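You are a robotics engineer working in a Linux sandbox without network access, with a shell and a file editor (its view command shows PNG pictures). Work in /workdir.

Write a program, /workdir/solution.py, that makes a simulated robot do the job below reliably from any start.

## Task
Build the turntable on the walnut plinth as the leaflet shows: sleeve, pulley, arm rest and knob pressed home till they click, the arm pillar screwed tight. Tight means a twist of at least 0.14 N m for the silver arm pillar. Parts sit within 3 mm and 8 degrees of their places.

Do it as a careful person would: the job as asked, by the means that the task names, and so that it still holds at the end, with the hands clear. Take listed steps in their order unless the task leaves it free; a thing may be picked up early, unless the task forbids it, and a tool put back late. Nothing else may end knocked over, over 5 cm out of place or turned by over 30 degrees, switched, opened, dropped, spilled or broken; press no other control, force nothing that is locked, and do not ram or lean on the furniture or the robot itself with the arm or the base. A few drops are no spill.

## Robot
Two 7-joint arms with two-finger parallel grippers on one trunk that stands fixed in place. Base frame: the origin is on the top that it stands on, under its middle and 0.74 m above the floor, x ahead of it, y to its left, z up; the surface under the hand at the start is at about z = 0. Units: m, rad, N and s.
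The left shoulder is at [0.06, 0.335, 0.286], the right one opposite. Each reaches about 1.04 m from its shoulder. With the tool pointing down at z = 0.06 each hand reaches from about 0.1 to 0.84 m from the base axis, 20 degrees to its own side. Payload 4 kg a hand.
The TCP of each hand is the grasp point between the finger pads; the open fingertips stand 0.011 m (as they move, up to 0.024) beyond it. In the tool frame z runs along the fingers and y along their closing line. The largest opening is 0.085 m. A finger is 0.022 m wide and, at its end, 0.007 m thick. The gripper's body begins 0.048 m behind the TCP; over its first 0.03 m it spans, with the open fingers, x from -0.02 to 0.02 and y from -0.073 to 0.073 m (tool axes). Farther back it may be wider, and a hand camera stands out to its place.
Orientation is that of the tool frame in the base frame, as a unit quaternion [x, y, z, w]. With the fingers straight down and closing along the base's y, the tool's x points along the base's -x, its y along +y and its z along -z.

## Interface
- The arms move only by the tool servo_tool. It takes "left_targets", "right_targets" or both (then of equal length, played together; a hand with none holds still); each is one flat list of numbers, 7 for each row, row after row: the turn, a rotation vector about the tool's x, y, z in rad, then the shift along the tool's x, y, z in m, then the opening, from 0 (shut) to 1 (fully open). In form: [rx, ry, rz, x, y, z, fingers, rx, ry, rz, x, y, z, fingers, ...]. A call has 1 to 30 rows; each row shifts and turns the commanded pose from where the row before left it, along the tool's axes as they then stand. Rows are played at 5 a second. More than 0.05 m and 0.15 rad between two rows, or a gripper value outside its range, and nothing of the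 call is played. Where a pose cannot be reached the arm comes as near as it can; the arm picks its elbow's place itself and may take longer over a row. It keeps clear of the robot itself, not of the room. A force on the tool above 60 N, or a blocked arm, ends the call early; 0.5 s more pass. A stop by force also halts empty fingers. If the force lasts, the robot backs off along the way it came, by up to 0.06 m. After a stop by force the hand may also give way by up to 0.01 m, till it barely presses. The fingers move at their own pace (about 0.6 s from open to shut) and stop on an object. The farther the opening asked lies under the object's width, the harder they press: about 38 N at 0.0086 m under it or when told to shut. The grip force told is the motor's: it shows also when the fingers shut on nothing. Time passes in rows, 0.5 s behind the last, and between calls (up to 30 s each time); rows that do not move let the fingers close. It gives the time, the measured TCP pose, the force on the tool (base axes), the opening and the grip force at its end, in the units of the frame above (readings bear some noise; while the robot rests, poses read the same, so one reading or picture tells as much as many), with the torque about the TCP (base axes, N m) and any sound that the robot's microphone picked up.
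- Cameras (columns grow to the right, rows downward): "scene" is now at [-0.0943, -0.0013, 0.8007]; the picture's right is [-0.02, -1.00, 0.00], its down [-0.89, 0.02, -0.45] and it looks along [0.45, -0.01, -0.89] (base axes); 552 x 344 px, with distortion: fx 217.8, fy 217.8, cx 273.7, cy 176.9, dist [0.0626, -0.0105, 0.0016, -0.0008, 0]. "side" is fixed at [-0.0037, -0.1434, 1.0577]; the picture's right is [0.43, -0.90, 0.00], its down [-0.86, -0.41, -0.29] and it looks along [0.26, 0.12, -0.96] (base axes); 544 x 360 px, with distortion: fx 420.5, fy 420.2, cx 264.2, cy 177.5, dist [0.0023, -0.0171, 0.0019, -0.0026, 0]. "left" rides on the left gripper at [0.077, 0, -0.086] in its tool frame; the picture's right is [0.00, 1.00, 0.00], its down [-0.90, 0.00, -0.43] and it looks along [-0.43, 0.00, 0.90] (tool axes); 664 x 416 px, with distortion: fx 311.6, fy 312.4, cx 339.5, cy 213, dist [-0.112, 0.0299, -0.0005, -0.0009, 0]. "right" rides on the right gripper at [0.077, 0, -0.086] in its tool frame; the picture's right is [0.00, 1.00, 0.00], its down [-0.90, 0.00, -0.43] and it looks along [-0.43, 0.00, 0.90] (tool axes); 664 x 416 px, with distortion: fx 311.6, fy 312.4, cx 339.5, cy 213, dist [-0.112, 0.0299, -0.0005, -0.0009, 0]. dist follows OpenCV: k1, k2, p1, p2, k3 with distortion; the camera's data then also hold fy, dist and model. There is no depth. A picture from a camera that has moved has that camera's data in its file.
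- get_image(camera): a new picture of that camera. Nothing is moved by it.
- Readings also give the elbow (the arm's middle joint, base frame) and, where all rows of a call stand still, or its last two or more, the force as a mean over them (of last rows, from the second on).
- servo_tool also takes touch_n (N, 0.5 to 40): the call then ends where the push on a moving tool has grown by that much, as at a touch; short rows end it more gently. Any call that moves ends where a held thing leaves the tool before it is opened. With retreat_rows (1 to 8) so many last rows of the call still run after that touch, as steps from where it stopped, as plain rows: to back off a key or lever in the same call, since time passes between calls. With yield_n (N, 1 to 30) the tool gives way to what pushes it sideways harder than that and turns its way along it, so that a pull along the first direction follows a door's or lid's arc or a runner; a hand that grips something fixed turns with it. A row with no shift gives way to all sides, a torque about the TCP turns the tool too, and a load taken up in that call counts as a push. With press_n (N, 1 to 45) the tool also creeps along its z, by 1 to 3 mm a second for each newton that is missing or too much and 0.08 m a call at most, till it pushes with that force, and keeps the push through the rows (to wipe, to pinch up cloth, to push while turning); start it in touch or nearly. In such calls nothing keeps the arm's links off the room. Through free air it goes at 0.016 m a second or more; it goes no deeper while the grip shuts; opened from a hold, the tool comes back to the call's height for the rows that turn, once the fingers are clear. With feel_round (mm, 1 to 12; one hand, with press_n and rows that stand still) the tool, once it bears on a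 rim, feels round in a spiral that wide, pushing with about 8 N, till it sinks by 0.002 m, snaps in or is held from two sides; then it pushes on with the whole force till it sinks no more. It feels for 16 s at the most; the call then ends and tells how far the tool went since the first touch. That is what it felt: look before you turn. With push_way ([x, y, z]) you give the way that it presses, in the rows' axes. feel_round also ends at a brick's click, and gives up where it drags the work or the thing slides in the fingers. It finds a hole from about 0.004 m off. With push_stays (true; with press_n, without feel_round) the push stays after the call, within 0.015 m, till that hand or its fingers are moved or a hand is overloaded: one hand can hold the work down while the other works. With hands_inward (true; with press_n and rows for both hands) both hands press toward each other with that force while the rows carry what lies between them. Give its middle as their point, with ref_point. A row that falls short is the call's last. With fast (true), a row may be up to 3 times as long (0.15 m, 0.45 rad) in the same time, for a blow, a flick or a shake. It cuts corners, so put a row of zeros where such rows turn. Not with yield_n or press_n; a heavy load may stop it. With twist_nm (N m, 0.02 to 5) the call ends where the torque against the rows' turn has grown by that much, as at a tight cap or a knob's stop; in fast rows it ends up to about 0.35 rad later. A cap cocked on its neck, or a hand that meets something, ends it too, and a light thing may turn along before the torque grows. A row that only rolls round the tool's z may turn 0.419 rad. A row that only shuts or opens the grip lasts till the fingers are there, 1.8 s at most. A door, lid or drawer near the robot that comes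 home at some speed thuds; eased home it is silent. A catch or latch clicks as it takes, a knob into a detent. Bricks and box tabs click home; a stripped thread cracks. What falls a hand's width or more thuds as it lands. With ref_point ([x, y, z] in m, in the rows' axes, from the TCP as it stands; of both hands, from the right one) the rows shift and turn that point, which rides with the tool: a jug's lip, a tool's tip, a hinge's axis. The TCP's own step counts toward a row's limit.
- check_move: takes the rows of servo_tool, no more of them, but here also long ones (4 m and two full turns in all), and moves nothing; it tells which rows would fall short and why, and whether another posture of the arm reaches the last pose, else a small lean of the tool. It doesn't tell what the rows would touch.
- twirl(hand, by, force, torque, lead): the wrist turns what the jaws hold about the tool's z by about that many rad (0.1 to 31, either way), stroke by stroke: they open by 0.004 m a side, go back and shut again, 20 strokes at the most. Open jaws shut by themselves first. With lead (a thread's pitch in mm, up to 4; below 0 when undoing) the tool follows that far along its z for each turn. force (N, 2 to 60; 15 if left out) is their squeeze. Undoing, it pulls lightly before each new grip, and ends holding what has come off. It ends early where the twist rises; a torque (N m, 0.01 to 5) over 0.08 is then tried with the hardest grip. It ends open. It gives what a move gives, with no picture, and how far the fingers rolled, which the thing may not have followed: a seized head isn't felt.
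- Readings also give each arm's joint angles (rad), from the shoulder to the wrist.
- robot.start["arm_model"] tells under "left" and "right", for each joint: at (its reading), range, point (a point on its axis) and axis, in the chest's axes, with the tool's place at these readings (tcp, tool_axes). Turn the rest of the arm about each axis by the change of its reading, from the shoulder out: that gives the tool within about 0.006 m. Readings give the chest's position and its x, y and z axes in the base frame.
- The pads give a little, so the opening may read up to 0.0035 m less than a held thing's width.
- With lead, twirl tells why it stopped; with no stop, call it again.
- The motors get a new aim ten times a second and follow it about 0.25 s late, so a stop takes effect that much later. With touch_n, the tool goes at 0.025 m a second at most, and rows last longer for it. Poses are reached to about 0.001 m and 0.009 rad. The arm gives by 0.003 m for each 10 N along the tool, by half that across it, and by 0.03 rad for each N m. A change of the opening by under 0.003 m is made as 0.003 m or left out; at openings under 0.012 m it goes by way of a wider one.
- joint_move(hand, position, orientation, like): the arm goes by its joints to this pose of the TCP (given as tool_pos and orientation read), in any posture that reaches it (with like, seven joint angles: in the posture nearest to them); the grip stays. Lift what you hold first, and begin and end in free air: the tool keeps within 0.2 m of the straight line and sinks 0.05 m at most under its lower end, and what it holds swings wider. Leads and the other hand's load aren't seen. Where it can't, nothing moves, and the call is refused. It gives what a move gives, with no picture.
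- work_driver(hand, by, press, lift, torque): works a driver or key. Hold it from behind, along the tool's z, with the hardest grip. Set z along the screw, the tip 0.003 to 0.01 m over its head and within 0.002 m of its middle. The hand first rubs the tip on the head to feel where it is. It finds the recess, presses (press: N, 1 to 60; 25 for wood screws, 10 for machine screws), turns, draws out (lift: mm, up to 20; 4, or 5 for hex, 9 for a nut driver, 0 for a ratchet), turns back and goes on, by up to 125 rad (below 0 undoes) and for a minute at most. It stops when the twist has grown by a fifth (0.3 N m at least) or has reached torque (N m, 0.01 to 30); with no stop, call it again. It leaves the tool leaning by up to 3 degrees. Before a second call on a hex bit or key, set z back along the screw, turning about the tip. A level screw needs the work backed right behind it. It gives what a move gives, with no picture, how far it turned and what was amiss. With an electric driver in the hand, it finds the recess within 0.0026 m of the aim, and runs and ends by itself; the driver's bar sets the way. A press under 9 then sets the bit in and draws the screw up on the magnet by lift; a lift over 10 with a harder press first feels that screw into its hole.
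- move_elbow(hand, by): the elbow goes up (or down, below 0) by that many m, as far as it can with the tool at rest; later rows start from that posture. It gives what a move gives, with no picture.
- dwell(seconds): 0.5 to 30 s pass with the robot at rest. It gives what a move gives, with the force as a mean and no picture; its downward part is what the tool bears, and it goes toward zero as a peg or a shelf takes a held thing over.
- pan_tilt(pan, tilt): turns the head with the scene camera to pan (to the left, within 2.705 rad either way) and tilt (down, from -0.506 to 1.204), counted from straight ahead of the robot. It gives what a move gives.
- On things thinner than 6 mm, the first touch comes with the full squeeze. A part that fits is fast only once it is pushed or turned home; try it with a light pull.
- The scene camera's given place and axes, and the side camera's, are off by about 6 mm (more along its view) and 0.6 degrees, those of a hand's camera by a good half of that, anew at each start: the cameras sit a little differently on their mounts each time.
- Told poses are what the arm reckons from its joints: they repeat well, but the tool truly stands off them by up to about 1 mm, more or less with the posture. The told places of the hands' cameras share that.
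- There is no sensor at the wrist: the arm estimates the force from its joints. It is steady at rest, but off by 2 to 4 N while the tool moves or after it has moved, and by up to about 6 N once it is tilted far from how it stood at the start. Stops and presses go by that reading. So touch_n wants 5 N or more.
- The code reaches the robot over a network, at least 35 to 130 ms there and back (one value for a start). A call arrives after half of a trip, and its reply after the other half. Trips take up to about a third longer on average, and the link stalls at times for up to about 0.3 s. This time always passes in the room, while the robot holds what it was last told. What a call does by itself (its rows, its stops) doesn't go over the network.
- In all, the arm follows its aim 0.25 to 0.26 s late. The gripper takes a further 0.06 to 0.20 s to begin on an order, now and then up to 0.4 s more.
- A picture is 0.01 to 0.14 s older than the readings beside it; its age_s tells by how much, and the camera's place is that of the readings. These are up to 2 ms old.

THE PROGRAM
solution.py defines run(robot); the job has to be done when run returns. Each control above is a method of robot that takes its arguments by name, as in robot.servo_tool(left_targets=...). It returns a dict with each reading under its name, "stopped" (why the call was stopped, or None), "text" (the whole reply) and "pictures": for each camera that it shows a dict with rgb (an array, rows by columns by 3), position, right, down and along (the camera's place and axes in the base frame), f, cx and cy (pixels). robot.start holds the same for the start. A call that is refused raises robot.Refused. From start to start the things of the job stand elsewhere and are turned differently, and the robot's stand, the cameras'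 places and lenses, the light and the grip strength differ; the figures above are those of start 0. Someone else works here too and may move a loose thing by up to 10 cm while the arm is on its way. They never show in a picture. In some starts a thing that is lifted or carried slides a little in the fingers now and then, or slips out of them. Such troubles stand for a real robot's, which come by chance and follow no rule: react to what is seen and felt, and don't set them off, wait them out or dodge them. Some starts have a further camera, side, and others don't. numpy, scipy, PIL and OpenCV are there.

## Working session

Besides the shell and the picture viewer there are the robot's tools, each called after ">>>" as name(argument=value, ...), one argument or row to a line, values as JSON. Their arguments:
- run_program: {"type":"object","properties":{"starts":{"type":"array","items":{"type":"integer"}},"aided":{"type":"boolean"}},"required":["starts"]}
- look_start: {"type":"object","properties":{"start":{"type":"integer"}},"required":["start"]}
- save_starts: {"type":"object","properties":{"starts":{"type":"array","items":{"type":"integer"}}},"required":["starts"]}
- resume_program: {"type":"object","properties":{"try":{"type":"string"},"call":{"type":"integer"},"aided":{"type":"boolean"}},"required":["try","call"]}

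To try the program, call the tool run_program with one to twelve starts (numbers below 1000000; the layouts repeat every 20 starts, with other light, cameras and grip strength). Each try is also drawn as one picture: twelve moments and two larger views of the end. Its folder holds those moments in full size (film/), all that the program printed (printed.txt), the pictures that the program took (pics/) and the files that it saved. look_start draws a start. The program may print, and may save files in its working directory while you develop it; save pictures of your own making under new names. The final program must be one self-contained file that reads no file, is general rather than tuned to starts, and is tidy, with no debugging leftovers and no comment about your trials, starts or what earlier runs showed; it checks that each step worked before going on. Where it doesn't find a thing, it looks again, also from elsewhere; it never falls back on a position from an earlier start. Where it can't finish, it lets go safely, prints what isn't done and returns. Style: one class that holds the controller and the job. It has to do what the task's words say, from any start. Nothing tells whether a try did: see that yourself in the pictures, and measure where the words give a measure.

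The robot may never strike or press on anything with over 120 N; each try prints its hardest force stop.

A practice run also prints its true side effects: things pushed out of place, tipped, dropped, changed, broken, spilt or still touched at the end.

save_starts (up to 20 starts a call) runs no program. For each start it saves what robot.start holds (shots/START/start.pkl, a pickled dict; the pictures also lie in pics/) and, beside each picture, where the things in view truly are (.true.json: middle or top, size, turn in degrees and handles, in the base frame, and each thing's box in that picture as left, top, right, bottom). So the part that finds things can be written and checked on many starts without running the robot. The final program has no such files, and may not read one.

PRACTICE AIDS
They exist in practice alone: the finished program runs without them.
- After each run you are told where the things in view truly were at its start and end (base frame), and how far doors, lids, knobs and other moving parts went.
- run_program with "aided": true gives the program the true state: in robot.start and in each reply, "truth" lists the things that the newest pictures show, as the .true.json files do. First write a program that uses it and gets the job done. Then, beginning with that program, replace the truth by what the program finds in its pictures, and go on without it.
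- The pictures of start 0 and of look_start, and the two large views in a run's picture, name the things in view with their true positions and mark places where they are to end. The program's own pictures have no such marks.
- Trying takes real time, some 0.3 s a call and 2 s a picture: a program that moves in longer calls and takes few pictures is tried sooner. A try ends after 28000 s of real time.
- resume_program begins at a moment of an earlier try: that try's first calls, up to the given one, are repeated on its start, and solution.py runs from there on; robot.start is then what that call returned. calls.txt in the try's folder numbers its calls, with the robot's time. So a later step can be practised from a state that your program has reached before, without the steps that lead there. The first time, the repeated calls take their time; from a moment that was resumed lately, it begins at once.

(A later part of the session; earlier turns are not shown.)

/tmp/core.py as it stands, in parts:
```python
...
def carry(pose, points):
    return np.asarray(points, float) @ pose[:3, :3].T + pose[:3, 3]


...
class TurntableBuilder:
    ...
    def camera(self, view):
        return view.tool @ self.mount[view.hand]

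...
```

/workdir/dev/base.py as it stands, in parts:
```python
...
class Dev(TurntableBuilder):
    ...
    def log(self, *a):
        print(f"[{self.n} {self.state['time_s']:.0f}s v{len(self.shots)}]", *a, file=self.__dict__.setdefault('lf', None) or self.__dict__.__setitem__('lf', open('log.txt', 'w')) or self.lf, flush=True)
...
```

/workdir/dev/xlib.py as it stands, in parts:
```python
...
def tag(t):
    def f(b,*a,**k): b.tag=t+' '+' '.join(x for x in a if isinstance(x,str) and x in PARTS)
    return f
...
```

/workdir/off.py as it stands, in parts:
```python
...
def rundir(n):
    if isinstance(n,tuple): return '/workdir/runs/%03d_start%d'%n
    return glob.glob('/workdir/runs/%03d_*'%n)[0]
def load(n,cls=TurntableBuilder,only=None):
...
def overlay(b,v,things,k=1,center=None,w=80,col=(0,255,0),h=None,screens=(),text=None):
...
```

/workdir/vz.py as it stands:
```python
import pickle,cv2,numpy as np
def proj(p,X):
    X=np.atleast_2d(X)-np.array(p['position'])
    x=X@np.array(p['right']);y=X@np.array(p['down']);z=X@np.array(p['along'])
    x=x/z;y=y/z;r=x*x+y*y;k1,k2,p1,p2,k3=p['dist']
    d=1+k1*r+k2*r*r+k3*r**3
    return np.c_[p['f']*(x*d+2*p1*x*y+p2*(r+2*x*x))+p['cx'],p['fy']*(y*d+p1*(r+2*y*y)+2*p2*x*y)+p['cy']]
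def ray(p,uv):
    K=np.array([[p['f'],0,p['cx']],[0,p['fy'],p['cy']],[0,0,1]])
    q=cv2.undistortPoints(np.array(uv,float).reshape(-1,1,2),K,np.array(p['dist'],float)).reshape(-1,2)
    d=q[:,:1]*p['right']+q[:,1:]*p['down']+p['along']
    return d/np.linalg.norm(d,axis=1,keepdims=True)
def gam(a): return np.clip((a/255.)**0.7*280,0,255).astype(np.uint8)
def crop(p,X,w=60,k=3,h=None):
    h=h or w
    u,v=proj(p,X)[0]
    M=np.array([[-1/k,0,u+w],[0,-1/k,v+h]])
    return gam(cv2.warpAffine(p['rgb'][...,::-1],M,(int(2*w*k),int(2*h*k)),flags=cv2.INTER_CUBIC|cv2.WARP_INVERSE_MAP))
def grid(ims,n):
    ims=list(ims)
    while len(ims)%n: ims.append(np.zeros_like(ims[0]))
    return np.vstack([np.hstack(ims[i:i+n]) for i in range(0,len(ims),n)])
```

>>> run_program(
  starts=[0,1,2,11],
  aided=true,
)

```text
start 0: the program ran to its end; ended at 797 s after 493 calls; force stops 0; side effects: none; picture: runs/020_start0/film.png
truly, at the start (base frame, m): walnut plinth middle [0.347, 0.08, 0.042], turned -90.0 degrees; rubber idler wheel middle [0.363, -0.302, 0.015], turned -78.0 degrees; brass counterweight middle [0.086, -0.139, 0.006], turned -73.0 degrees; yellow singles adapter middle [0.422, -0.188, 0.014], turned -131.0 degrees; black record weight middle [0.546, -0.18, 0.014], turned -45.0 degrees; cream drive hub middle [0.46, -0.289, 0.046], turned -136.0 degrees; spoked platter middle [0.335, 0.38, 0.022], turned -90.0 degrees; tonearm middle [0.349, -0.115, 0.033], turned -90.0 degrees; brass bearing sleeve middle [0.178, 0.029, 0.014], turned 92.0 degrees; brass motor pulley middle [0.273, -0.292, 0.017], turned -88.0 degrees; black arm rest middle [0.239, -0.376, 0.008], turned 38.0 degrees; teal speed knob middle [0.146, -0.106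, 0.009], turned -118.0 degrees; silver arm pillar middle [0.3, -0.24, 0.033], turned -90.0 degrees; turntable leaflet middle [0.613, 0.087, 0.133], turned -92.0 degrees; turntable project board middle [0.335, 0.08, 0.017], turned -90.0 degrees; yellow t-shirt middle [0.384, -0.45, 0.035], its own corners (two of the hem, then the upper outer ends) [[0.303, -0.445, 0.002], [0.379, -0.427, 0.001], [0.4, -0.548, 0.001], [0.323, -0.377, 0.003]], the middle of its top edge [0.476, -0.503, 0.002], 17% lying open
truly, at the end (base frame, m): walnut plinth middle [0.347, 0.08, 0.042], turned -90.0 degrees; rubber idler wheel middle [0.382, 0.143, 0.068], turned -93.0 degrees; brass counterweight middle [0.086, -0.139, 0.006], turned -73.0 degrees; yellow singles adapter middle [0.422, -0.188, 0.014], turned -131.0 degrees; black record weight middle [0.546, -0.18, 0.014], turned -45.0 degrees; cream drive hub middle [0.355, 0.107, 0.077], turned -87.0 degrees; spoked platter middle [0.335, 0.38, 0.022], turned -90.0 degrees; tonearm middle [0.349, -0.115, 0.033], turned -90.0 degrees; brass bearing sleeve middle [0.355, 0.107, 0.049], turned 121.0 degrees; brass motor pulley middle [0.398, 0.164, 0.062], turned -30.0 degrees; black arm rest middle [0.317, -0.032, 0.07], turned 91.0 degrees; teal speed knob middle [0.267, 0.2, 0.06], turned -118.0 degrees; silver arm pillar middle [0.405, -0.032, 0.075], turned -75.0 degrees; green shorts middle [0.364, 0.614, 0.033], its own corners (two of the hem, then the upper outer ends) [[0.354, 0.568, 0.001], [0.484, 0.577, 0.001], [0.483, 0.682, 0.006], [0.334, 0.707, 0.002]], the middle of its top edge [0.44, 0.634, 0.001], 18% lying open; yellow t-shirt middle [0.384, -0.45, 0.035], its own corners (two of the hem, then the upper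 outer ends) [[0.303, -0.445, 0.002], [0.379, -0.427, 0.001], [0.4, -0.548, 0.001], [0.323, -0.377, 0.003]], the middle of its top edge [0.476, -0.503, 0.002], 17% lying open
truly, parts that move: filament printer power switch slides from 0 (shut) to 14 (open) mm: 0 at the start, 0 to 0 on the way, 0 at the end; filament printer bed slides from 0 (shut) to 130 (open) mm: 0 at the start, 0 to 0 on the way, 0 at the end
platter: no hand can bring the platter to its place
platter: no hand can bring the platter to its place
platter: no hand can bring the platter to its place
platter: no hand can bring the platter to its place
platter: no hand can bring the platter to its place
platter: no hand can bring the platter to its place
platter: no hand can bring the platter to its place
platter: no hand can bring the platter to its place
Not done: platter, tonearm, counterweight, adapter, weight (no hand can bring the platter to its place).

start 1: the program ran to its end; ended at 1485 s after 902 calls; force stops 1, the hardest at 60 N; side effects: none; picture: runs/020_start1/film.png
truly, at the start (base frame, m): walnut plinth middle [0.297, -0.02, 0.042], turned -90.0 degrees; rubber idler wheel middle [0.025, -0.447, 0.006], turned -13.0 degrees; brass counterweight middle [0.313, -0.259, 0.015], turned -43.0 degrees; yellow singles adapter middle [0.395, -0.228, 0.014], turned -33.0 degrees; black record weight middle [0.32, -0.405, 0.023], turned -90.0 degrees; cream drive hub middle [0.45, -0.341, 0.037], turned -141.0 degrees; spoked platter middle [0.285, 0.28, 0.022], turned -90.0 degrees; tonearm middle [0.299, -0.215, 0.033], turned -90.0 degrees; brass bearing sleeve middle [0.155, -0.311, 0.023], turned 100.0 degrees; brass motor pulley middle [0.373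, -0.429, 0.017], turned -114.0 degrees; black arm rest middle [0.163, -0.46, 0.011], turned -3.0 degrees; teal speed knob middle [0.125, -0.206, 0.012], turned 93.0 degrees; silver arm pillar middle [0.25, -0.34, 0.033], turned -90.0 degrees; turntable leaflet middle [0.544, -0.007, 0.133], turned -91.0 degrees; ten millimeter bolt middle [0.763, -0.001, 0.088], turned 70.0 degrees; ball bearing middle [0.76, -0.12, 0.085], turned 0.0 degrees
truly, at the end (base frame, m): walnut plinth middle [0.297, -0.02, 0.042], turned -90.0 degrees; rubber idler wheel middle [0.332, 0.043, 0.068], turned 136.0 degrees; brass counterweight middle [0.313, -0.259, 0.015], turned -43.0 degrees; yellow singles adapter middle [0.395, -0.228, 0.014], turned -33.0 degrees; black record weight middle [0.32, -0.405, 0.023], turned -90.0 degrees; cream drive hub middle [0.305, 0.007, 0.077], turned -81.0 degrees; spoked platter middle [0.285, 0.28, 0.022], turned -90.0 degrees; tonearm middle [0.299, -0.215, 0.033], turned -90.0 degrees; brass bearing sleeve middle [0.305, 0.007, 0.049], turned 115.0 degrees; brass motor pulley middle [0.348, 0.064, 0.062], turned -30.0 degrees; black arm rest middle [0.267, -0.132, 0.071], turned 77.0 degrees; teal speed knob middle [0.218, 0.1, 0.06], turned 106.0 degrees; silver arm pillar middle [0.355, -0.132, 0.075], turned -73.0 degrees; green shorts middle [0.314, 0.514, 0.033], its own corners (two of the hem, then the upper outer ends) [[0.304, 0.468, 0.001], [0.434, 0.477, 0.001], [0.433, 0.582, 0.006], [0.284, 0.607, 0.002]], the middle of its top edge [0.39, 0.534, 0.001], 18% lying open; yellow t-shirt middle [0.334, -0.55, 0.035], its own corners (two of the hem, then the upper outer ends) [[0.253, -0.545, 0.002], [0.329, -0.527, 0.001], [0.35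, -0.648, 0.001], [0.273, -0.477, 0.003]], the middle of its top edge [0.426, -0.603, 0.002], 17% lying open
truly, parts that move: filament dryer power switch slides from 0 (shut) to 14 (open) mm: 0 at the start, 0 to 0 on the way, 0 at the end; filament printer power switch slides from 0 (shut) to 14 (open) mm: 0 at the start, 0 to 0 on the way, 0 at the end; filament printer start key slides from 0 (shut) to 3 (open) mm: -0 at the start, -0 to -0 on the way, -0 at the end; filament printer bed slides from 0 (shut) to 130 (open) mm: 0 at the start, 0 to 0 on the way, 0 at the end
sleeve: the left hand finds no way with the sleeve
knob: the knob does not go in
knob: the knob does not go in
knob: the knob does not go in
knob: the knob does not go in
knob: the knob is not on its place
rest: the rest is not on its place
rest: the rest does not go in
rest: the rest does not go in
rest: the rest is no longer where it was
rest: the rest is not to be found
rest: the rest is no longer where it was
rest: the rest is not on its place
rest: the rest is not on its place
Not done: rest, platter, tonearm, counterweight, adapter, weight (the rest is not on its place).

start 2: the program ran to its end; ended at 1057 s after 703 calls; force stops 0; side effects: none; picture: runs/020_start2/film.png
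truly, at the start (base frame, m): walnut plinth middle [0.347, 0.23, 0.042], turned -90.0 degrees; rubber idler wheel middle [0.212, -0.107, 0.015], turned -16.0 degrees; brass counterweight middle [0.217, 0.045, 0.015], turned 160.0 degrees; yellow singles adapter middle [0.107, -0.243, 0.005], turned -23.0 degrees; black record weight middle [0.538, -0.052, 0.014], turned 115.0 degrees; cream drive hub middle [0.501, -0.141, 0.037], turned 171.0 degrees; spoked platter middle [0.335, 0.53, 0.022], turned -90.0 degrees; tonearm middle [0.349, 0.035, 0.033], turned -90.0 degrees; brass bearing sleeve middle [0.233, -0.071, 0.021], turned -42.0 degrees; brass motor pulley middle [0.203, -0.163, 0.017], turned 61.0 degrees; black arm rest middle [0.171, -0.152, 0.008], turned -168.0 degrees; teal speed knob middle [0.05, 0.09, 0.009], turned 166.0 degrees; silver arm pillar middle [0.3, -0.09, 0.033], turned -90.0 degrees; turntable leaflet middle [0.59, 0.219, 0.133], turned -90.0 degrees; turntable project board middle [0.335, 0.23, 0.017], turned -90.0 degrees; yellow t-shirt middle [0.384, -0.3, 0.035], its own corners (two of the hem, then the upper outer ends) [[0.303, -0.295, 0.002], [0.379, -0.277, 0.001], [0.4, -0.398, 0.001], [0.323, -0.227, 0.003]], the middle of its top edge [0.476, -0.353, 0.002], 17% lying open
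truly, at the end (base frame, m): walnut plinth middle [0.347, 0.23, 0.042], turned -90.0 degrees; rubber idler wheel middle [0.382, 0.293, 0.068], turned 43.0 degrees; brass counterweight middle [0.434, 0.117, 0.098], turned -141.0 degrees; yellow singles adapter middle [0.356, 0.257, 0.095], turned -8.0 degrees; black record weight middle [0.355, 0.257, 0.114], turned 149.0 degrees; cream drive hub middle [0.356, 0.257, 0.077], turned -144.0 degrees; spoked platter middle [0.356, 0.257, 0.085], turned -90.0 degrees; tonearm middle [0.349, 0.118, 0.097], turned -91.0 degrees; brass bearing sleeve middle [0.355, 0.257, 0.049], turned -130.0 degrees; brass motor pulley middle [0.398, 0.314, 0.062], turned 173.0 degrees; black arm rest middle [0.317, 0.118, 0.07], turned -90.0 degrees; teal speed knob middle [0.267, 0.35, 0.06], turned 61.0 degrees; silver arm pillar middle [0.405, 0.118, 0.075], turned -51.0 degrees; yellow t-shirt middle [0.384, -0.3, 0.035], its own corners (two of the hem, then the upper outer ends) [[0.303, -0.295, 0.002], [0.379, -0.277, 0.001], [0.4, -0.398, 0.001], [0.323, -0.227, 0.003]], the middle of its top edge [0.476, -0.353, 0.002], 17% lying open; green shorts middle [0.364, 0.764, 0.033], its own corners (two of the hem, then the upper outer ends) [[0.354, 0.718, 0.001], [0.484, 0.727, 0.001], [0.483, 0.832, 0.006], [0.334, 0.857, 0.002]], the middle of its top edge [0.44, 0.784, 0.001], 18% lying open
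truly, parts that move: filament printer bed slides from 0 (shut) to 130 (open) mm: 0 at the start, 0 to 0 on the way, 0 at the end; filament printer power switch slides from 0 (shut) to 14 (open) mm: 0 at the start, 0 to 0 on the way, 0 at the end; filament printer start key slides from 0 (shut) to 3 (open) mm: -0 at the start, -0 to -0 on the way, -0 at the end
pulley: the pulley does not click
rest: the rest does not go in
rest: the rest is no longer where it was
rest: the rest is no longer where it was
adapter: the left hand finds no way with the adapter
The turntable is built.

start 11: the program ran to its end; ended at 935 s after 578 calls; force stops 0; side effects: none; picture: runs/020_start11/film.png
truly, at the start (base frame, m): walnut plinth middle [0.297, -0.02, 0.042], turned -90.0 degrees; brass counterweight middle [0.32, -0.275, 0.015], turned -90.0 degrees; yellow singles adapter middle [0.408, -0.217, 0.014], turned -168.0 degrees; black record weight middle [0.186, -0.366, 0.023], turned 32.0 degrees; cream drive hub middle [0.473, -0.294, 0.037], turned 117.0 degrees; spoked platter middle [0.285, 0.28, 0.022], turned -90.0 degrees; tonearm middle [0.299, -0.215, 0.033], turned -90.0 degrees; brass bearing sleeve middle [0.107, -0.245, 0.014], turned 42.0 degrees; brass motor pulley middle [0.451, -0.141, 0.008], turned -10.0 degrees; black arm rest middle [0.412, -0.404, 0.017], turned -20.0 degrees; teal speed knob middle [0.276, -0.29, 0.018], turned -80.0 degrees; silver arm pillar middle [0.25, -0.34, 0.033], turned -90.0 degrees; turntable leaflet middle [0.56, -0.007, 0.133], turned -92.0 degrees; yellow t-shirt middle [0.334, -0.55, 0.035], its own corners (two of the hem, then the upper outer ends) [[0.253, -0.545, 0.002], [0.329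, -0.527, 0.001], [0.35, -0.648, 0.001], [0.273, -0.477, 0.003]], the middle of its top edge [0.426, -0.603, 0.002], 17% lying open; turntable project board middle [0.285, -0.02, 0.017], turned -90.0 degrees
truly, at the end (base frame, m): walnut plinth middle [0.297, -0.02, 0.042], turned -90.0 degrees; rubber idler wheel middle [0.332, 0.043, 0.068], turned -157.0 degrees; brass counterweight middle [0.32, -0.275, 0.015], turned -90.0 degrees; yellow singles adapter middle [0.408, -0.217, 0.014], turned -168.0 degrees; black record weight middle [0.186, -0.366, 0.023], turned 32.0 degrees; cream drive hub middle [0.305, 0.007, 0.077], turned 162.0 degrees; spoked platter middle [0.285, 0.28, 0.022], turned -90.0 degrees; tonearm middle [0.299, -0.215, 0.033], turned -90.0 degrees; brass bearing sleeve middle [0.305, 0.007, 0.049], turned 13.0 degrees; brass motor pulley middle [0.348, 0.064, 0.062], turned 35.0 degrees; black arm rest middle [0.418, -0.398, 0.017], turned -16.0 degrees; teal speed knob middle [0.217, 0.1, 0.06], turned -65.0 degrees; silver arm pillar middle [0.355, -0.132, 0.075], turned -74.0 degrees; green shorts middle [0.314, 0.514, 0.033], its own corners (two of the hem, then the upper outer ends) [[0.304, 0.468, 0.001], [0.434, 0.477, 0.001], [0.433, 0.582, 0.006], [0.284, 0.607, 0.002]], the middle of its top edge [0.39, 0.534, 0.001], 18% lying open; yellow t-shirt middle [0.334, -0.55, 0.035], its own corners (two of the hem, then the upper outer ends) [[0.253, -0.545, 0.002], [0.329, -0.527, 0.001], [0.35, -0.648, 0.001], [0.273, -0.477, 0.003]], the middle of its top edge [0.426, -0.603, 0.002], 17% lying open
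truly, parts that move: filament printer start key slides from 0 (shut) to 3 (open) mm: -0 at the start, -0 to -0 on the way, -0 at the end; filament printer power switch slides from 0 (shut) to 14 (open) mm: 0 at the start, 0 to 0 on the way, 0 at the end; filament printer bed slides from 0 (shut) to 130 (open) mm: 0 at the start, 0 to 0 on the way, 0 at the end
pulley: no hand can bring the pulley to its place
pulley: the pulley keeps shifting in the fingers
idler: the right hand finds no way with the idler
rest: the right hand finds no way with the rest
rest: the right hand finds no way with the rest
rest: the right hand finds no way with the rest
rest: the right hand finds no way with the rest
rest: the right hand finds no way with the rest
rest: the right hand finds no way with the rest
rest: the right hand finds no way with the rest
rest: the right hand finds no way with the rest
Not done: rest, platter, tonearm, counterweight, adapter, weight (the right hand finds no way with the rest).
```

```bash
cd /workdir; tail -qn1 runs/020_*/log.txt; cat > lg.sh <<'E'
#!/bin/bash
# lg.sh run start from [to] : log of a step range, compact
f=$(ls -d /workdir/runs/$(printf %03d $1)_start$2)/log.txt
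awk -v a="STEP $3" -v b="STEP ${4:-zzz}" 'index($0,a){p=1} index($0,b){p=0} p' $f | sed -E 's/stopped in row [0-9]+ \((left|right) hand\): //; s/ +/ /g; s/\[ /[/g' | cut -c1-${W:-150}
E
chmod +x lg.sh; ./lg.sh 20 2 rest | grep -v drift | head -150
```

```text
[493 797s v100] real 967
[902 1485s v165] real 2188
[578 935s v110] real 1225
[703 1057s v128] real 1388
[398 640s v73] == STEP rest
[404 647s v75] inspect rest err[-0.5 0.5 -0.3] tilt90/90
[404 647s v75] plan rest 0 None None None
[409 662s v75] plan rest 50 l8.7/3>-0 [4.6 -0. 21. ] 26
[410 662s v76] there rest True 0.9 
[415 667s v76] gripped l [-170.2 -411.6 7.8] F [0.6, 0.4, -0.8] w 0.016 
[419 675s v76] lower32.8/5 l [-48.5 -299.2 16.8] F [-0.7, -0.8, 0.6] w 0.016 touch
[421 677s v76] put l [-12.5 -298. 87.8] F [0.3, -0.2, -1.4] w 0.0264 
[427 684s v78] inspect rest err[-0.5 -1.4 4.1] tilt76/90
[429 693s v78] plan rest 6 l4.1/32>45 [-0.7 0. 22.3] 32
[430 693s v79] there rest True 0.31 
[435 698s v79] gripped l [-48.8 -298.4 13.9] F [0.1, 0.7, -1.2] w 0.016 
[439 703s v80] inhand [-0.8 -0.7 -0.1] [1.6 0. 1. ] 0.52 err[-0.9 -2.7 1.2] tilt1/14
[443 707s v80] lower13.4/6 l [-30.7 -112.2 52.5] F [-0.4, -1.1, -0.4] w 0.016 touch
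[444 708s v80] lower9.7/8 l [-30.5 -112.4 52.4] F [-0.4, 0.5, -1.8] w 0.016 touch
[445 726s v80] servo_tool l [-34.8 -109.5 49.8] F [0.3, -0.6, 6.6] w 0.016 the left tool went since the first touch: [-0.0042, 0.0026, -0.0021]
[446 727s v80] lower7.0/10 l [-34.1 -108.3 49.1] F [-0.6, 0.9, -1.4] w 0.0156 touch
[447 728s v80] lower6.3/12 l [-34.3 -109.3 48.7] F [0.0, 1.9, -1.4] w 0.0156 touch
[448 730s v80] lower5.9/15 l [-34.2 -109.1 48.5] F [1.3, 1.8, -2.1] w 0.0156 touch
[448 730s v80] REPORT rest: the rest does not go in
[455 737s v82] plinth [-0.22 -0.14 0. ] plinth [-0.49 0.38 42. ] z[9. 75.] tilt0 yaw-90.0
[458 740s v83] inhand [-0.2 1. -3.1] [-1.4 2.1 -0.9] 0.46 err[0.9 -3.3 0.6] tilt2/23
[462 744s v83] lower12.4/6 l [-29.3 -111.7 51. ] F [0.3, 0.4, -0.5] w 0.0156 touch
[463 745s v83] lower8.4/8 l [-29.3 -111.8 51. ] F [-1.2, 1.7, -0.6] w 0.0156 touch
[464 762s v83] servo_tool l [-32.8 -114.6 46.1] F [0.3, -1.4, 8.3] w 0.0156 the left tool went since the first touch: [-0.0039, -0.0026, -0.0051]
[465 763s v83] lower3.5/10 l [-32.8 -114.6 46.1] F [-0.6, -0.9, 15.2] w 0.0156 
[466 764s v83] lower3.5/12 l [-32.9 -113.7 45.4] F [-1.6, 1.1, 23.2] w 0.0156 
[467 765s v83] lower2.8/15 l [-33.5 -111.8 43.4] F [-3.5, 5.2, 25.7] w 0.0156 
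[471 770s v83] plan rest 6 l1.2/1>-0 [0. -0. 46.6] 34
[472 770s v84] there rest False 0.06 err[3.8 -11.8 15.1] tilt1/90
[472 770s v84] REPORT rest: the rest is no longer where it was
[479 776s v86] plinth [0.39 0.13 0. ] plinth [-0.88 0.25 42. ] z[9. 75.] tilt0 yaw-90.0
[486 783s v88] found rest 0.45 err[-0.5 0.6 -0.2] tilt90/90
[492 791s v90] inspect rest err[3. -1.3 4.6] tilt94/90
[496 804s v90] plan rest 6 r5.2/42>52 [-6.1 -0. 18.4] 32
[497 804s v91] there rest False -0.06 err[3.2 -0.7 4.6] tilt94/90
[497 804s v91] REPORT rest: the rest is no longer where it was
[504 810s v93] plinth [-0.68 0.37 0. ] plinth [-0.2 -0.12 42. ] z[9. 75.] tilt0 yaw-90.0
[511 814s v95] found rest 0.62 err[-0.8 1. 0.8] tilt90/90
[517 821s v97] inspect rest err[-1. 0.7 0.3] tilt89/90
[519 829s v97] plan rest 6 r5.5/30>-60 [1.2 -0. 22.6] 32
[520 829s v98] there rest True 0.4 
[525 834s v98] gripped r [-27.6 -129.8 59.1] F [1.5, 0.0, 0.2] w 0.0156 
[529 840s v99] inhand [0. 0.7 0.1] [-0.5 0.1 0.2] 0.38 err[0.7 0.4 0.8] tilt1/1
[533 844s v99] lower13.3/6 r [-29.5 -111.9 42.3] F [1.6, 2.3, 0.0] w 0.0156 
[537 853s v99] plan rest 6 r1.1/0>-0 [-0. -0. 46.6] 34
[538 853s v100] there rest True 0.92 
[543 858s v100] gripped r [-29.9 -112. 42.3] F [0.8, 0.2, -0.2] w 0.0179 
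[548 866s v100] NOTE servo_tool heard: snap
[549 867s v100] pressed 20 maxF 10.7 heard: snap
[554 871s v101] there rest True 1.1 
[554 871s v101] verify rest [-30. -111.8 39.9] err[-0.2 0.5 0.7] tilt0/0
[554 871s v101] == DONE rest rest [-29.82 -112.22 70. ] z[39. 101.] tilt0 yaw-90.0
[554 871s v101] == STEP platter
[560 875s v103] inspect platter err[0.5 0.6 4. ] tilt0/0
[565 889s v103] plan platter 3 l4.5/0>-0 [-6.5 -0. 18.7] 68
[566 889s v104] there platter True 1.43 
[570 894s v104] gripped l [-12.9 300.1 17.2] F [1.3, 0.5, 0.0] w 0.052 
[574 898s v105] inhand [0. 0.4 -0.7] [-0. 0.2 0.1] 0.6 err[-0.3 -0.6 5.1] tilt1/0
[578 904s v105] lower42.6/6 l [8.7 27.1 80.7] F [0.8, -1.6, -4.2] w 0.052 touch
[583 909s v106] there platter True 1.61 
[583 909s v106] verify platter [7.8 27.6 79.7] err[-0.9 -0.3 3.9] tilt0/0
[583 909s v106] == DONE platter platter [8.71 27.91 85. ] z[80. 90.] tilt0 yaw-90.0
[583 909s v106] == STEP tonearm
[589 915s v108] inspect tonearm err[0.6 0. -0.5] tilt0/0
[591 918s v108] plan tonearm 6 l2.3/0>-0 [-56. -0. 16.2] 40
[592 918s v109] there tonearm True 0.85 
[597 924s v109] gripped l [59.1 -195.4 21. ] F [-1.8, 2.4, 0.1] w 0.0241 
[601 926s v110] inhand [-0.2 -0.6 -0.3] [0.1 -0. -1.1] 0.47 err[0.3 -1.3 -0.4] tilt0/0
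[605 931s v110] lower21.5/6 l [58.6 -113. 85.2] F [0.3, 0.7, -0.8] w 0.0241 touch
[610 936s v111] there tonearm True 0.75 
[610 936s v111] verify tonearm [57.7 -112.6 84.8] err[-0.5 0.1 -0.5] tilt0/0
[610 936s v111] == DONE tonearm tonearm [2.18 -112.11 97. ] z[85. 109.] tilt0 yaw-91.0
[610 936s v111] == STEP counterweight
[616 943s v113] inspect counterweight err[0.5 -0.3 0. ] tilt0/0
[618 945s v113] plan counterweight 6 l3.0/0>-0 [0. -0. 20.] 41
[619 945s v114] there counterweight True 1.24 
[623 950s v114] gripped l [-129.1 -185.8 9. ] F [1.2, -0.2, -1.9] w 0.026 
[627 954s v115] inhand [0.1 0.4 -0.1] [0. 0.5 -0. ] 0.64 err[0.2 -0.6 0. ] tilt1/0
[631 959s v115] MOVED tonearm [0. 0. 2.] 1
[631 959s v115] lower25.4/6 l [87.1 -113. 92.1] F [1.0, -0.1, -0.6] w 0.026 touch
[632 960s v115] MOVED tonearm [0. 0. -2.] 0
[636 963s v116] there counterweight True 1.1 
[636 963s v116] verify counterweight [86.7 -113. 92.2] err[-0.5 -0.2 0.2] tilt0/0
[636 963s v116] == DONE counterweight counterweight [87.19 -112.82 98. ] z[92. 104.] tilt0 yaw-141.0
[636 963s v116] == STEP adapter
[645 981s v118] inspect adapter err[0.3 -0.6 0. ] tilt0/0
[650 995s v118] plan adapter 3 l5.9/15>15 [-0.3 -0. 22. ] 42
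[651 995s v119] there adapter True 1.61 
[656 1001s v119] gripped l [-238.4 -474.5 0.1] F [-0.3, 0.6, -0.3] w 0.038 
[657 1002s v119] REPORT adapter: the left hand finds no way with the adapter
[664 1010s v121] plinth [0.79 -0.36 0. ] plinth [-0.99 0.24 42. ] z[9. 75.] tilt0 yaw-90.0
[667 1011s v122] inhand [-0.2 0.6 -0.2] [-0.2 0.6 0. ] 0.59 err[-0.3 -0.4 -0.5] tilt1/0
[669 1015s v122] lower33.3/6 l [7.7 27.1 89.8] F [1.7, 0.2, -0.3] w 0.038 touch
[674 1020s v123] there adapter True 1.39 
[674 1020s v123] verify adapter [7.8 27.4 89.5] err[-0.1 0.1 -0.5] tilt0/0
[674 1020s v123] == DONE adapter adapter [7.9 27.28 95. ] z[90. 100.] tilt0 yaw-8.0
[674 1020s v123] == STEP weight
[680 1028s v125] inspect weight err[0. -0.8 0.7] tilt1/0
[682 1033s v125] plan weight 6 l2.6/1>-0 [-0. -0. 17.8] 58
[683 1033s v126] there weight True 0.6 
[688 1039s v126] gripped l [190.4 -281.4 0.7] F [1.2, -1.2, -0.1] w 0.04 
[692 1043s v127] inhand [0.5 0.5 -0.2] [0.2 0.7 -0. ] 0.42 err[-0.2 -0.8 1. ] tilt1/1
[696 1048s v127] lower23.3/6 l [7.4 27.1 100.9] F [-0.2, -1.5, -1.5] w 0.04 touch
[701 1052s v128] there weight True 0.56 
[701 1052s v128] verify weight [7.8 27.2 100.5] err[0.9 -0.1 0.5] tilt0/0
[701 1052s v128] == DONE weight weight [6.9 27.28 114. ] z[100. 128.] tilt0 yaw149.0
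[701 1052s v128] REPORT The turntable is built.
[703 1057s v128] real 1388
```

View /workdir/runs/020_start2/film.png

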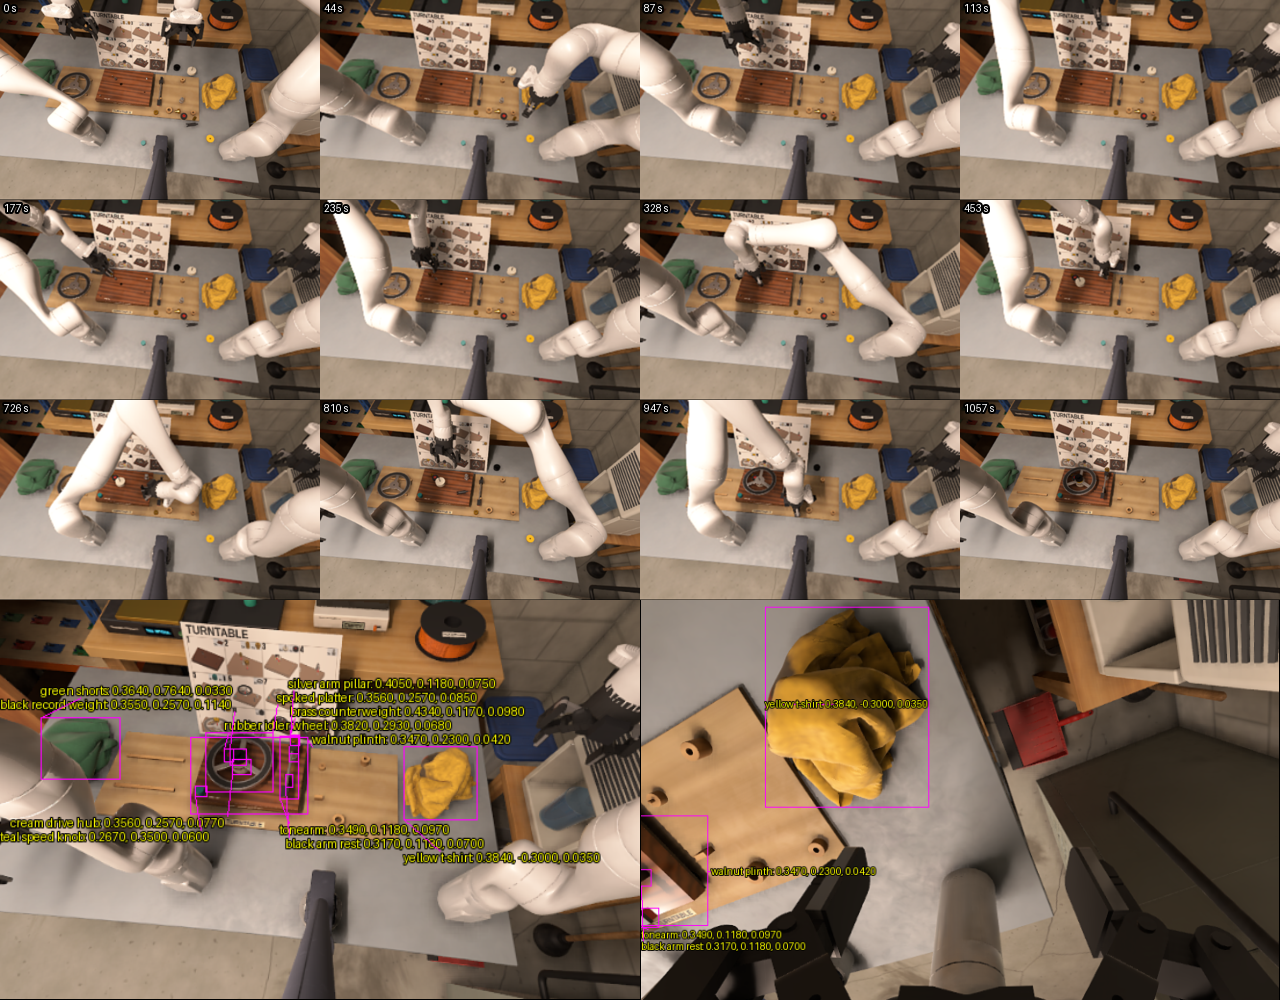

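```bash
cd /workdir; ./lg.sh 20 2 pulley sleeve | grep -v drift; echo; ./lg.sh 20 1 knob | grep -v -e drift -e plinth | head -120
```

```text
[86 123s v25] == STEP pulley
[93 150s v27] inspect pulley err[-0.1 -0.3 0.3] tilt90/90
[95 154s v27] plan pulley 3 l6.1/31>-60 [-1.8 0. 24.3] 32
[96 154s v28] there pulley True 0.79 
[101 160s v28] gripped l [-133.4 -398.6 17.3] F [1.7, -1.6, 1.3] w 0.016 
[105 167s v29] inhand [2.7 -0.1 8.7] [0. 21. 0.] 0.61 err[-2.8 -4.1 -2.5] tilt21/179
[108 169s v30] inhand [0.9 0.1 0.4] [-0.1 1.7 -0.1] 0.6 err[-1.4 -4.3 -3.9] tilt2/159
[112 173s v30] lower20.8/6 l [50.8 84.8 62.8] F [0.3, -0.3, 0.2] w 0.016 touch
[113 174s v30] lower17.0/8 l [50.9 86. 56.2] F [0.4, 1.7, 0.7] w 0.0156 touch
[114 176s v30] lower10.4/10 l [52.5 87. 53.7] F [-0.8, 0.1, -0.1] w 0.0156 touch
[115 177s v30] lower7.9/12 l [53.9 89.3 48.2] F [1.1, 2.0, 7.6] w 0.0152 
[117 179s v30] pressed 18 maxF 16.5 
[121 183s v30] plan pulley 6 l1.1/0>-0 [0. 0. 34.7] 0
[125 187s v31] lower19.1/6 l [50.9 84. 96.4] F [1.2, 0.7, 1.1] w 0.0 touch
[126 188s v31] lower7.1/8 l [51.2 84. 96.4] F [-0.8, 0.9, 2.1] w 0.0 touch
[126 188s v31] proud pulley 0.1
[133 196s v31] pressed 50 maxF 48.8 
[136 198s v31] plan pulley 6 l1.1/0>-0 [0. 0. 34.7] 0
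[139 201s v32] lower19.0/6 l [51.6 83.3 96.3] F [0.3, 0.2, 1.8] w 0.0 touch
[140 202s v32] lower6.9/8 l [51.7 83.3 96.3] F [-1.3, -0.4, 0.0] w 0.0 touch
[140 202s v32] proud pulley -0.1
[147 210s v32] pressed 50 maxF 49.0 
[148 212s v32] REPORT pulley: the pulley does not click
[155 216s v34] plinth [0.68 -0.47 0. ] plinth [-0.71 0.24 42. ] z[9. 75.] tilt0 yaw-90.0
[161 223s v36] inspect pulley GONE
[168 229s v38] found pulley 0.75 err[0.7 -0.7 -0.5] tilt0/180
[174 235s v40] inspect pulley err[0.8 -0.5 -0.5] tilt0/180
[176 239s v40] plan pulley 6 l2.4/0>-0 [0. -0. 19.] 32
[177 239s v41] there pulley True 0.51 
[181 244s v41] gripped l [56.6 101. 51. ] F [-0.4, -0.8, 1.4] w 0.0156 
[185 246s v42] inhand [-0.6 0.3 -0. ] [0. -0.1 -0. ] 0.53 err[-0.1 1. 0.5] tilt0/180
[187 249s v42] lower20.4/6 l [50.8 84.9 52.2] F [-1.0, -0.1, 0.5] w 0.0156 touch
[191 253s v42] pressed 18 maxF 16.4 
[195 257s v42] plan pulley 6 l1.1/0>-0 [0. 0. 34.7] 0
[200 261s v43] lower18.6/6 l [49.8 84.2 97.6] F [-0.2, -0.2, 1.4] w 0.0 touch
[201 262s v43] lower8.3/8 l [50.1 84.2 97.6] F [0.7, 0.6, 2.3] w 0.0 touch
[201 262s v43] proud pulley 1.3
[205 267s v43] NOTE servo_tool heard: snap
[206 268s v43] pressed 50 maxF 37.0 heard: snap
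[210 271s v44] there pulley True 0.69 
[210 271s v44] verify pulley [50.9 84.2 51.3] err[0.6 -0. -0.2] tilt0/180
[210 271s v44] == DONE pulley pulley [50.23 84.28 62. ] z[51. 72.] tilt180 yaw173.0

[282 570s v54] == STEP knob
[288 577s v56] inspect knob err[0.2 -0.4 -0.5] tilt90/89
[290 585s v56] plan knob 3 l6.3/46>45 [-0.7 -0. 26.3] 27
[291 585s v57] there knob True 0.8 
[294 588s v57] gripped l [-180.7 -185.4 11.5] F [0.8, -1.4, 1.8] w 0.0238 
[298 594s v58] inhand [0. 0.8 0. ] [-0.2 0.6 0.1] 0.55 err[-0.8 1.1 1.5] tilt1/179
[302 598s v58] lower22.0/6 l [-79.6 120.7 66.3] F [0.0, -0.8, 0.7] w 0.0238 touch
[303 600s v58] lower20.2/8 l [-79.8 120.5 66.3] F [0.2, -1.4, -0.5] w 0.0238 touch
[304 617s v58] servo_tool l [-79.1 121. 65.7] F [-1.9, -1.3, 7.9] w 0.0231 the left tool went since the first touch: [0.0011, 0.0003, -0.0005]
[305 618s v58] lower19.7/10 l [-79.1 120.9 65.7] F [-0.3, -2.1, -0.2] w 0.0231 touch
[306 619s v58] lower19.6/12 l [-78.5 120.7 65.7] F [-1.4, -3.7, -1.6] w 0.0231 touch
[307 620s v58] lower19.7/15 l [-78.3 121.1 65.7] F [-1.2, -2.7, 0.1] w 0.0231 touch
[307 620s v58] REPORT knob: the knob does not go in
[317 631s v61] inhand [-0.9 -0.2 1. ] [0. 1. 0.] 0.52 err[-1.2 -0.9 -0.1] tilt1/179
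[321 635s v61] lower22.6/6 l [-79.6 119.5 65.5] F [-0.7, -3.6, 3.6] w 0.0231 touch
[322 636s v61] lower19.5/8 l [-79.5 119.6 65.5] F [-1.2, -2.6, 1.9] w 0.0231 touch
[323 653s v61] servo_tool l [-79.6 119.9 65.4] F [-0.6, -0.5, 9.4] w 0.0231 the left tool went since the first touch: [-0.0001, 0.0004, -0.0001]
[324 654s v61] lower19.4/10 l [-78.3 120. 65.3] F [0.2, -3.3, 1.5] w 0.0231 touch
[325 656s v61] lower19.3/12 l [-77.8 120. 65.3] F [1.4, -1.8, 3.2] w 0.0231 touch
[326 657s v61] lower19.3/15 l [-77.9 120.1 65.3] F [-0.4, -2.3, 4.2] w 0.0231 touch
[326 657s v61] REPORT knob: the knob does not go in
[336 672s v63] lower34.3/5 l [-51.4 -82.4 51.4] F [-0.1, -1.9, 1.7] w 0.0231 touch
[338 674s v63] put l [-29.9 -81. 129.3] F [0.7, -2.2, 1.5] w 0.034 
[344 680s v65] inspect knob err[0.4 -0.4 1.1] tilt2/180
[346 684s v65] plan knob 6 l2.9/2>-0 [0. 0. 19.2] 39
[347 684s v66] there knob True 0.71 
[351 689s v66] gripped l [-50. -82.3 52.1] F [-0.2, -1.0, -0.2] w 0.0231 
[355 692s v67] inhand [-0.7 0.7 0.1] [0.1 -1.4 0. ] 0.49 err[-0.5 -0.7 1.8] tilt1/178
[359 696s v67] lower21.5/6 l [-81.2 117.2 65.8] F [-0.8, -2.3, -0.4] w 0.0231 touch
[360 697s v67] lower18.7/8 l [-81.3 117.2 65.8] F [-1.8, -2.6, 0.0] w 0.0231 touch
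[361 714s v67] servo_tool l [-81.1 117.1 65.3] F [0.3, 0.2, 9.3] w 0.0228 the left tool went since the first touch: [0.0, -0.0003, -0.0004]
[362 716s v67] lower18.3/10 l [-81.2 117.2 65.3] F [-1.2, -1.1, 0.5] w 0.0228 touch
[363 717s v67] lower18.3/12 l [-81.2 116.2 65.4] F [-0.8, -0.5, 0.4] w 0.0228 touch
[364 718s v67] lower18.4/15 l [-81.3 116.3 65.4] F [-1.2, -0.9, 1.8] w 0.0228 touch
[364 718s v67] REPORT knob: the knob does not go in
[374 727s v70] inhand [-1.6 -0. 1.7] [-0. -1.5 0. ] 0.46 err[0.1 -2. -1. ] tilt1/179
[377 731s v70] lower22.3/6 l [-79.6 119.2 63.9] F [0.0, -1.3, 0.1] w 0.0228 touch
[378 732s v70] lower18.6/8 l [-79.5 119. 63.9] F [-0.7, -1.2, 3.0] w 0.0228 touch
[379 749s v70] servo_tool l [-79. 119.3 63.5] F [1.3, 1.1, 7.8] w 0.0228 the left tool went since the first touch: [0.0004, 0.0003, -0.0003]
[380 750s v70] lower18.2/10 l [-79.5 119.2 63.5] F [0.2, -3.0, 1.5] w 0.0228 touch
[381 752s v70] lower18.2/12 l [-79.1 118.8 63.5] F [1.2, -3.1, 0.5] w 0.0228 touch
[382 753s v70] lower18.2/15 l [-79.2 118.8 63.5] F [0.1, -1.3, 0.7] w 0.0228 touch
[382 753s v70] REPORT knob: the knob does not go in
[392 766s v72] lower33.9/5 l [-49.3 -81.6 49.8] F [0.3, -1.1, 0.4] w 0.0228 
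[394 768s v72] put l [-47.8 -81.1 129. ] F [-0.9, -1.0, 0.3] w 0.034 
[400 775s v74] inspect knob err[0.1 -0.1 1.3] tilt2/180
[402 777s v74] plan knob 6 l2.9/2>-0 [-0. -0. 19.2] 39
[403 777s v75] there knob True 1.01 
[408 782s v75] gripped l [-47.4 -80.9 52.3] F [0.4, -1.8, 1.1] w 0.0231 
[412 786s v76] inhand [-6.5 0.2 9.8] [0.1 -24. 0. ] 0.5 err[-0.8 2.8 -9.3] tilt24/178
[415 789s v77] inhand [-0.8 0.1 -1.6] [-0. -4.8 0. ] 0.71 err[-1.5 0.5 -9. ] tilt5/154
[418 791s v78] inhand [0. 0. -0.1] [-0. -0.3 -0. ] 0.74 err[-1.2 -0.2 -8. ] tilt1/149
[422 795s v78] lower21.7/6 l [-80.5 121.7 57.7] F [-0.5, -2.2, 1.0] w 0.0231 touch
[423 796s v78] lower11.5/8 l [-80.2 121.6 57.7] F [-0.5, -1.7, -0.6] w 0.0231 touch
[424 798s v78] lower11.5/10 l [-80.2 121.6 57.7] F [-0.9, -1.2, 1.8] w 0.0231 touch
[425 799s v78] lower11.5/12 l [-80.3 121.7 57.6] F [-0.3, -2.4, 1.4] w 0.0228 touch
[426 800s v78] lower11.4/15 l [-80.3 121.7 57.6] F [-0.9, -2.3, 2.4] w 0.0228 touch
[429 804s v78] pressed 18 maxF 17.8 
[437 824s v78] plan knob 6 r1.5/0>-0 [0. 0. 33.2] 0
[440 827s v79] lower19.2/6 r [-79.7 119.2 91. ] F [0.6, -0.2, 1.5] w 0.0 touch
[441 829s v79] lower4.7/8 r [-79.6 119.2 91. ] F [0.4, -0.9, 1.2] w 0.0 touch
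[441 829s v79] proud knob -2.3
[449 838s v79] NOTE servo_tool the force on the tool passed its limit at 60 N (the readings are from after the stop)
[449 838s v79] pressed 50 maxF 47.9 
[452 841s v79] plan knob 6 r1.1/0>-0 [0. 0. 33.2] 0
[457 846s v80] lower19.1/6 r [-79.6 121.3 88.9] F [0.2, 0.3, 1.7] w 0.0 touch
[458 847s v80] lower2.8/8 r [-79.7 121.3 88.9] F [-0.3, -1.3, 7.3] w 0.0 
[458 847s v80] REPORT knob: the knob is not on its place
[472 864s v84] found knob 0.89 err[-0.5 0.3 -0.6] tilt4/0
[478 872s v86] inspect knob err[-0.6 0.8 -0.3] tilt4/0
[480 877s v86] plan knob 6 r3.1/17>15 [-0.5 0. 22.3] 39
[481 877s v87] there knob True 0.88 
[484 881s v87] gripped r [-63.4 163.2 8.7] F [0.2, -1.9, 2.3] w 0.0241 
[488 884s v88] inhand [0.9 0.1 -1.3] [0.2 4. -0.1] 0.51 err[0.1 0.8 0.9] tilt4/4
[491 885s v89] inhand [-0. -0. 0.] [0.2 -0.1 -0.1] 0.54 err[0.2 1.1 0.6] tilt1/4
[494 889s v89] lower22.1/6 r [-80.1 120.6 53.4] F [0.3, -2.5, 2.6] w 0.0241 touch
[495 891s v89] lower7.5/8 r [-80. 120.6 53.4] F [0.3, -1.2, 3.6] w 0.0241 touch
[496 892s v89] lower7.5/10 r [-80. 120.6 53.4] F [0.7, -0.4, 3.4] w 0.0241 touch
[497 894s v89] lower7.5/12 r [-80. 120.7 53.3] F [1.1, -1.4, 2.9] w 0.0241 touch
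[498 895s v89] lower7.4/15 r [-80.1 120.7 52.9] F [0.6, -4.1, 15.1] w 0.0241 
[499 896s v89] NOTE servo_tool heard: snap
[500 897s v89] pressed 18 maxF 20.6 heard: snap
[505 902s v90] there knob True 1.05 
[505 902s v90] verify knob [-80.5 119.8 50.9] err[-0.2 0.1 -0.1] tilt0/0
[505 902s v90] == DONE knob knob [-80.31 119.69 60. ] z[51. 69.] tilt0 yaw106.0
[505 902s v90] == STEP rest
[511 912s v92] inspect rest err[-0.2 -0.3 0.3] tilt97/97
[513 920s v92] plan rest 3 r6.1/45>-52 [6.1 -0. 18.4] 32
[514 920s v93] there rest True 0.68 
[519 926s v93] gripped r [-132.7 -410. 14.2] F [-0.1, 3.9, 2.5] w 0.0155 
[523 933s v94] inhand [-0.2 0.2 0. ] [-0.2 0.3 0.1] 0.33 err[-0.2 0.3 -0.2] tilt0/0
[527 937s v94] lower12.5/6 r [-30. -111.9 41.8] F [1.3, -2.4, -1.3] w 0.0155 
[533 953s v94] plan rest 6 l1.5/0>-0 [0. -0. 46.6] 34
[534 953s v95] there rest True 0.89 
[537 957s v95] gripped l [-29.9 -111.5 41.8] F [-1.0, -1.6, -1.3] w 0.0182 
[545 969s v95] pressed 20 maxF 18.5 
[549 977s v95] plan rest 6 l1.1/0>-0 [0. 0. 54.4] 0
[554 982s v96] lower19.3/6 l [-29.2 -111.9 122.3] F [0.6, -1.4, 2.1] w 0.0 touch
[555 983s v96] lower4.7/8 l [-29. -112.7 122. ] F [-0.3, -0.4, 8.4] w 0.0 
[555 983s v96] REPORT rest: the rest is not on its place
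[569 997s v100] found rest 0.53 err[0.7 -0.2 1.2] tilt90/89
[575 1004s v102] inspect rest err[0.5 -0.5 0.3] tilt89/89
[578 1015s v102] plan rest 3 l6.5/37>-52 [2.8 -0. 24.8] 32
[579 1015s v103] there rest True 0.5 
[584 1021s v103] gripped l [-41.8 -49.2 58.7] F [-0.6, -2.1, 1.0] w 0.0158 
[588 1027s v104] inhand [9.3 -0.2 10.5] [0.6 16.1 -0.3] 0.35 err[-3.8 -3.7 -1.2] tilt17/0
[591 1029s v105] inhand [0.4 0.1 0. ] [0.4 0.3 -0.4] 0.34 err[-3.6 -3.8 -2.4] tilt0/16
[593 1032s v105] lower12.4/6 l [-28.5 -111.6 47.8] F [1.5, -0.9, 2.0] w 0.0158 touch
[594 1033s v105] lower5.5/8 l [-28.3 -111.2 47.8] F [0.4, -0.1, 2.9] w 0.0158 touch
[595 1034s v105] lower5.4/10 l [-28.2 -111.3 47.7] F [0.8, -0.8, 3.8] w 0.0158 touch
[596 1036s v105] lower5.3/12 l [-28.4 -111.8 47.8] F [-0.2, 0.9, 13.9] w 0.0158 
[597 1037s v105] lower5.4/15 l [-31.1 -114.3 46.8] F [-3.0, -1.2, 18.5] w 0.0158 
[597 1037s v105] REPORT rest: the rest does not go in
[607 1048s v108] inhand [-11. -0.2 -8.4] [0.6 -18.8 -0.7] 0.33 err[-1.1 -0.7 -5.1] tilt19/22
[610 1050s v109] inhand [-0.4 -0.1 -0.3] [0.3 -0.5 -0.1] 0.32 err[-1.3 -2.4 -3.7] tilt0/4
[614 1054s v109] lower12.5/6 l [-30.4 -111.8 47.1] F [0.2, -3.0, 2.3] w 0.0158 touch
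[615 1056s v109] lower4.9/8 l [-30.4 -111.6 47.1] F [-0.4, -3.5, 1.3] w 0.0158 touch
[616 1057s v109] lower4.9/10 l [-30.2 -111.3 47.2] F [1.2, -2.5, 3.0] w 0.0158 touch
[617 1058s v109] lower5.0/12 l [-30.5 -111.2 47.2] F [1.4, -0.7, 13.9] w 0.0158 
[618 1059s v109] lower5.0/15 l [-30.6 -111.6 47.2] F [0.8, 0.5, 23.3] w 0.0158 
```

```bash
cd /workdir && cat > show.py <<'E'
# show.py RUN START part:id ... (centre on truth of part; 'h' = in hand)
from off import *
import sys
ims=[]; r=None
for a in sys.argv[1:]:
    if '/' in a: r=tuple(map(int,a.split('/'))); d=pickle.load(open(rundir(r)+'/dump.pkl','rb')); b,_=load(r,only=lambda i,s:False); continue
    n,ids=a.split(':')
    for i in map(int,ids.split(',')):
        v=SimpleNamespace(**d['shots'][i]); c=carry(v.tool,(0,0,0.025)) if n=='h' else np.array(v.truth[n]['centre'])
        far=np.linalg.norm(b.camera(v)[:3,3]-c); w=(0.045 if n in('h','rest','hub') else 0.12 if n in ('tonearm','platter') else 0.028)*312/far
        im=overlay(b,v,[],150/w,c,w,text=f"{r[1]}:{i} {v.tag[:14]}"); ims.append(cv2.resize(im,(300,300)))
cv2.imwrite('v/a.png',grid(ims,min(5,len(ims))))
E
python3 show.py 20/2 h:28,29 rest:76,77,78 h:79 rest:88,89 20/1 knob:54,55,56 h:57,75,93,103
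```

```text
(no output)
```

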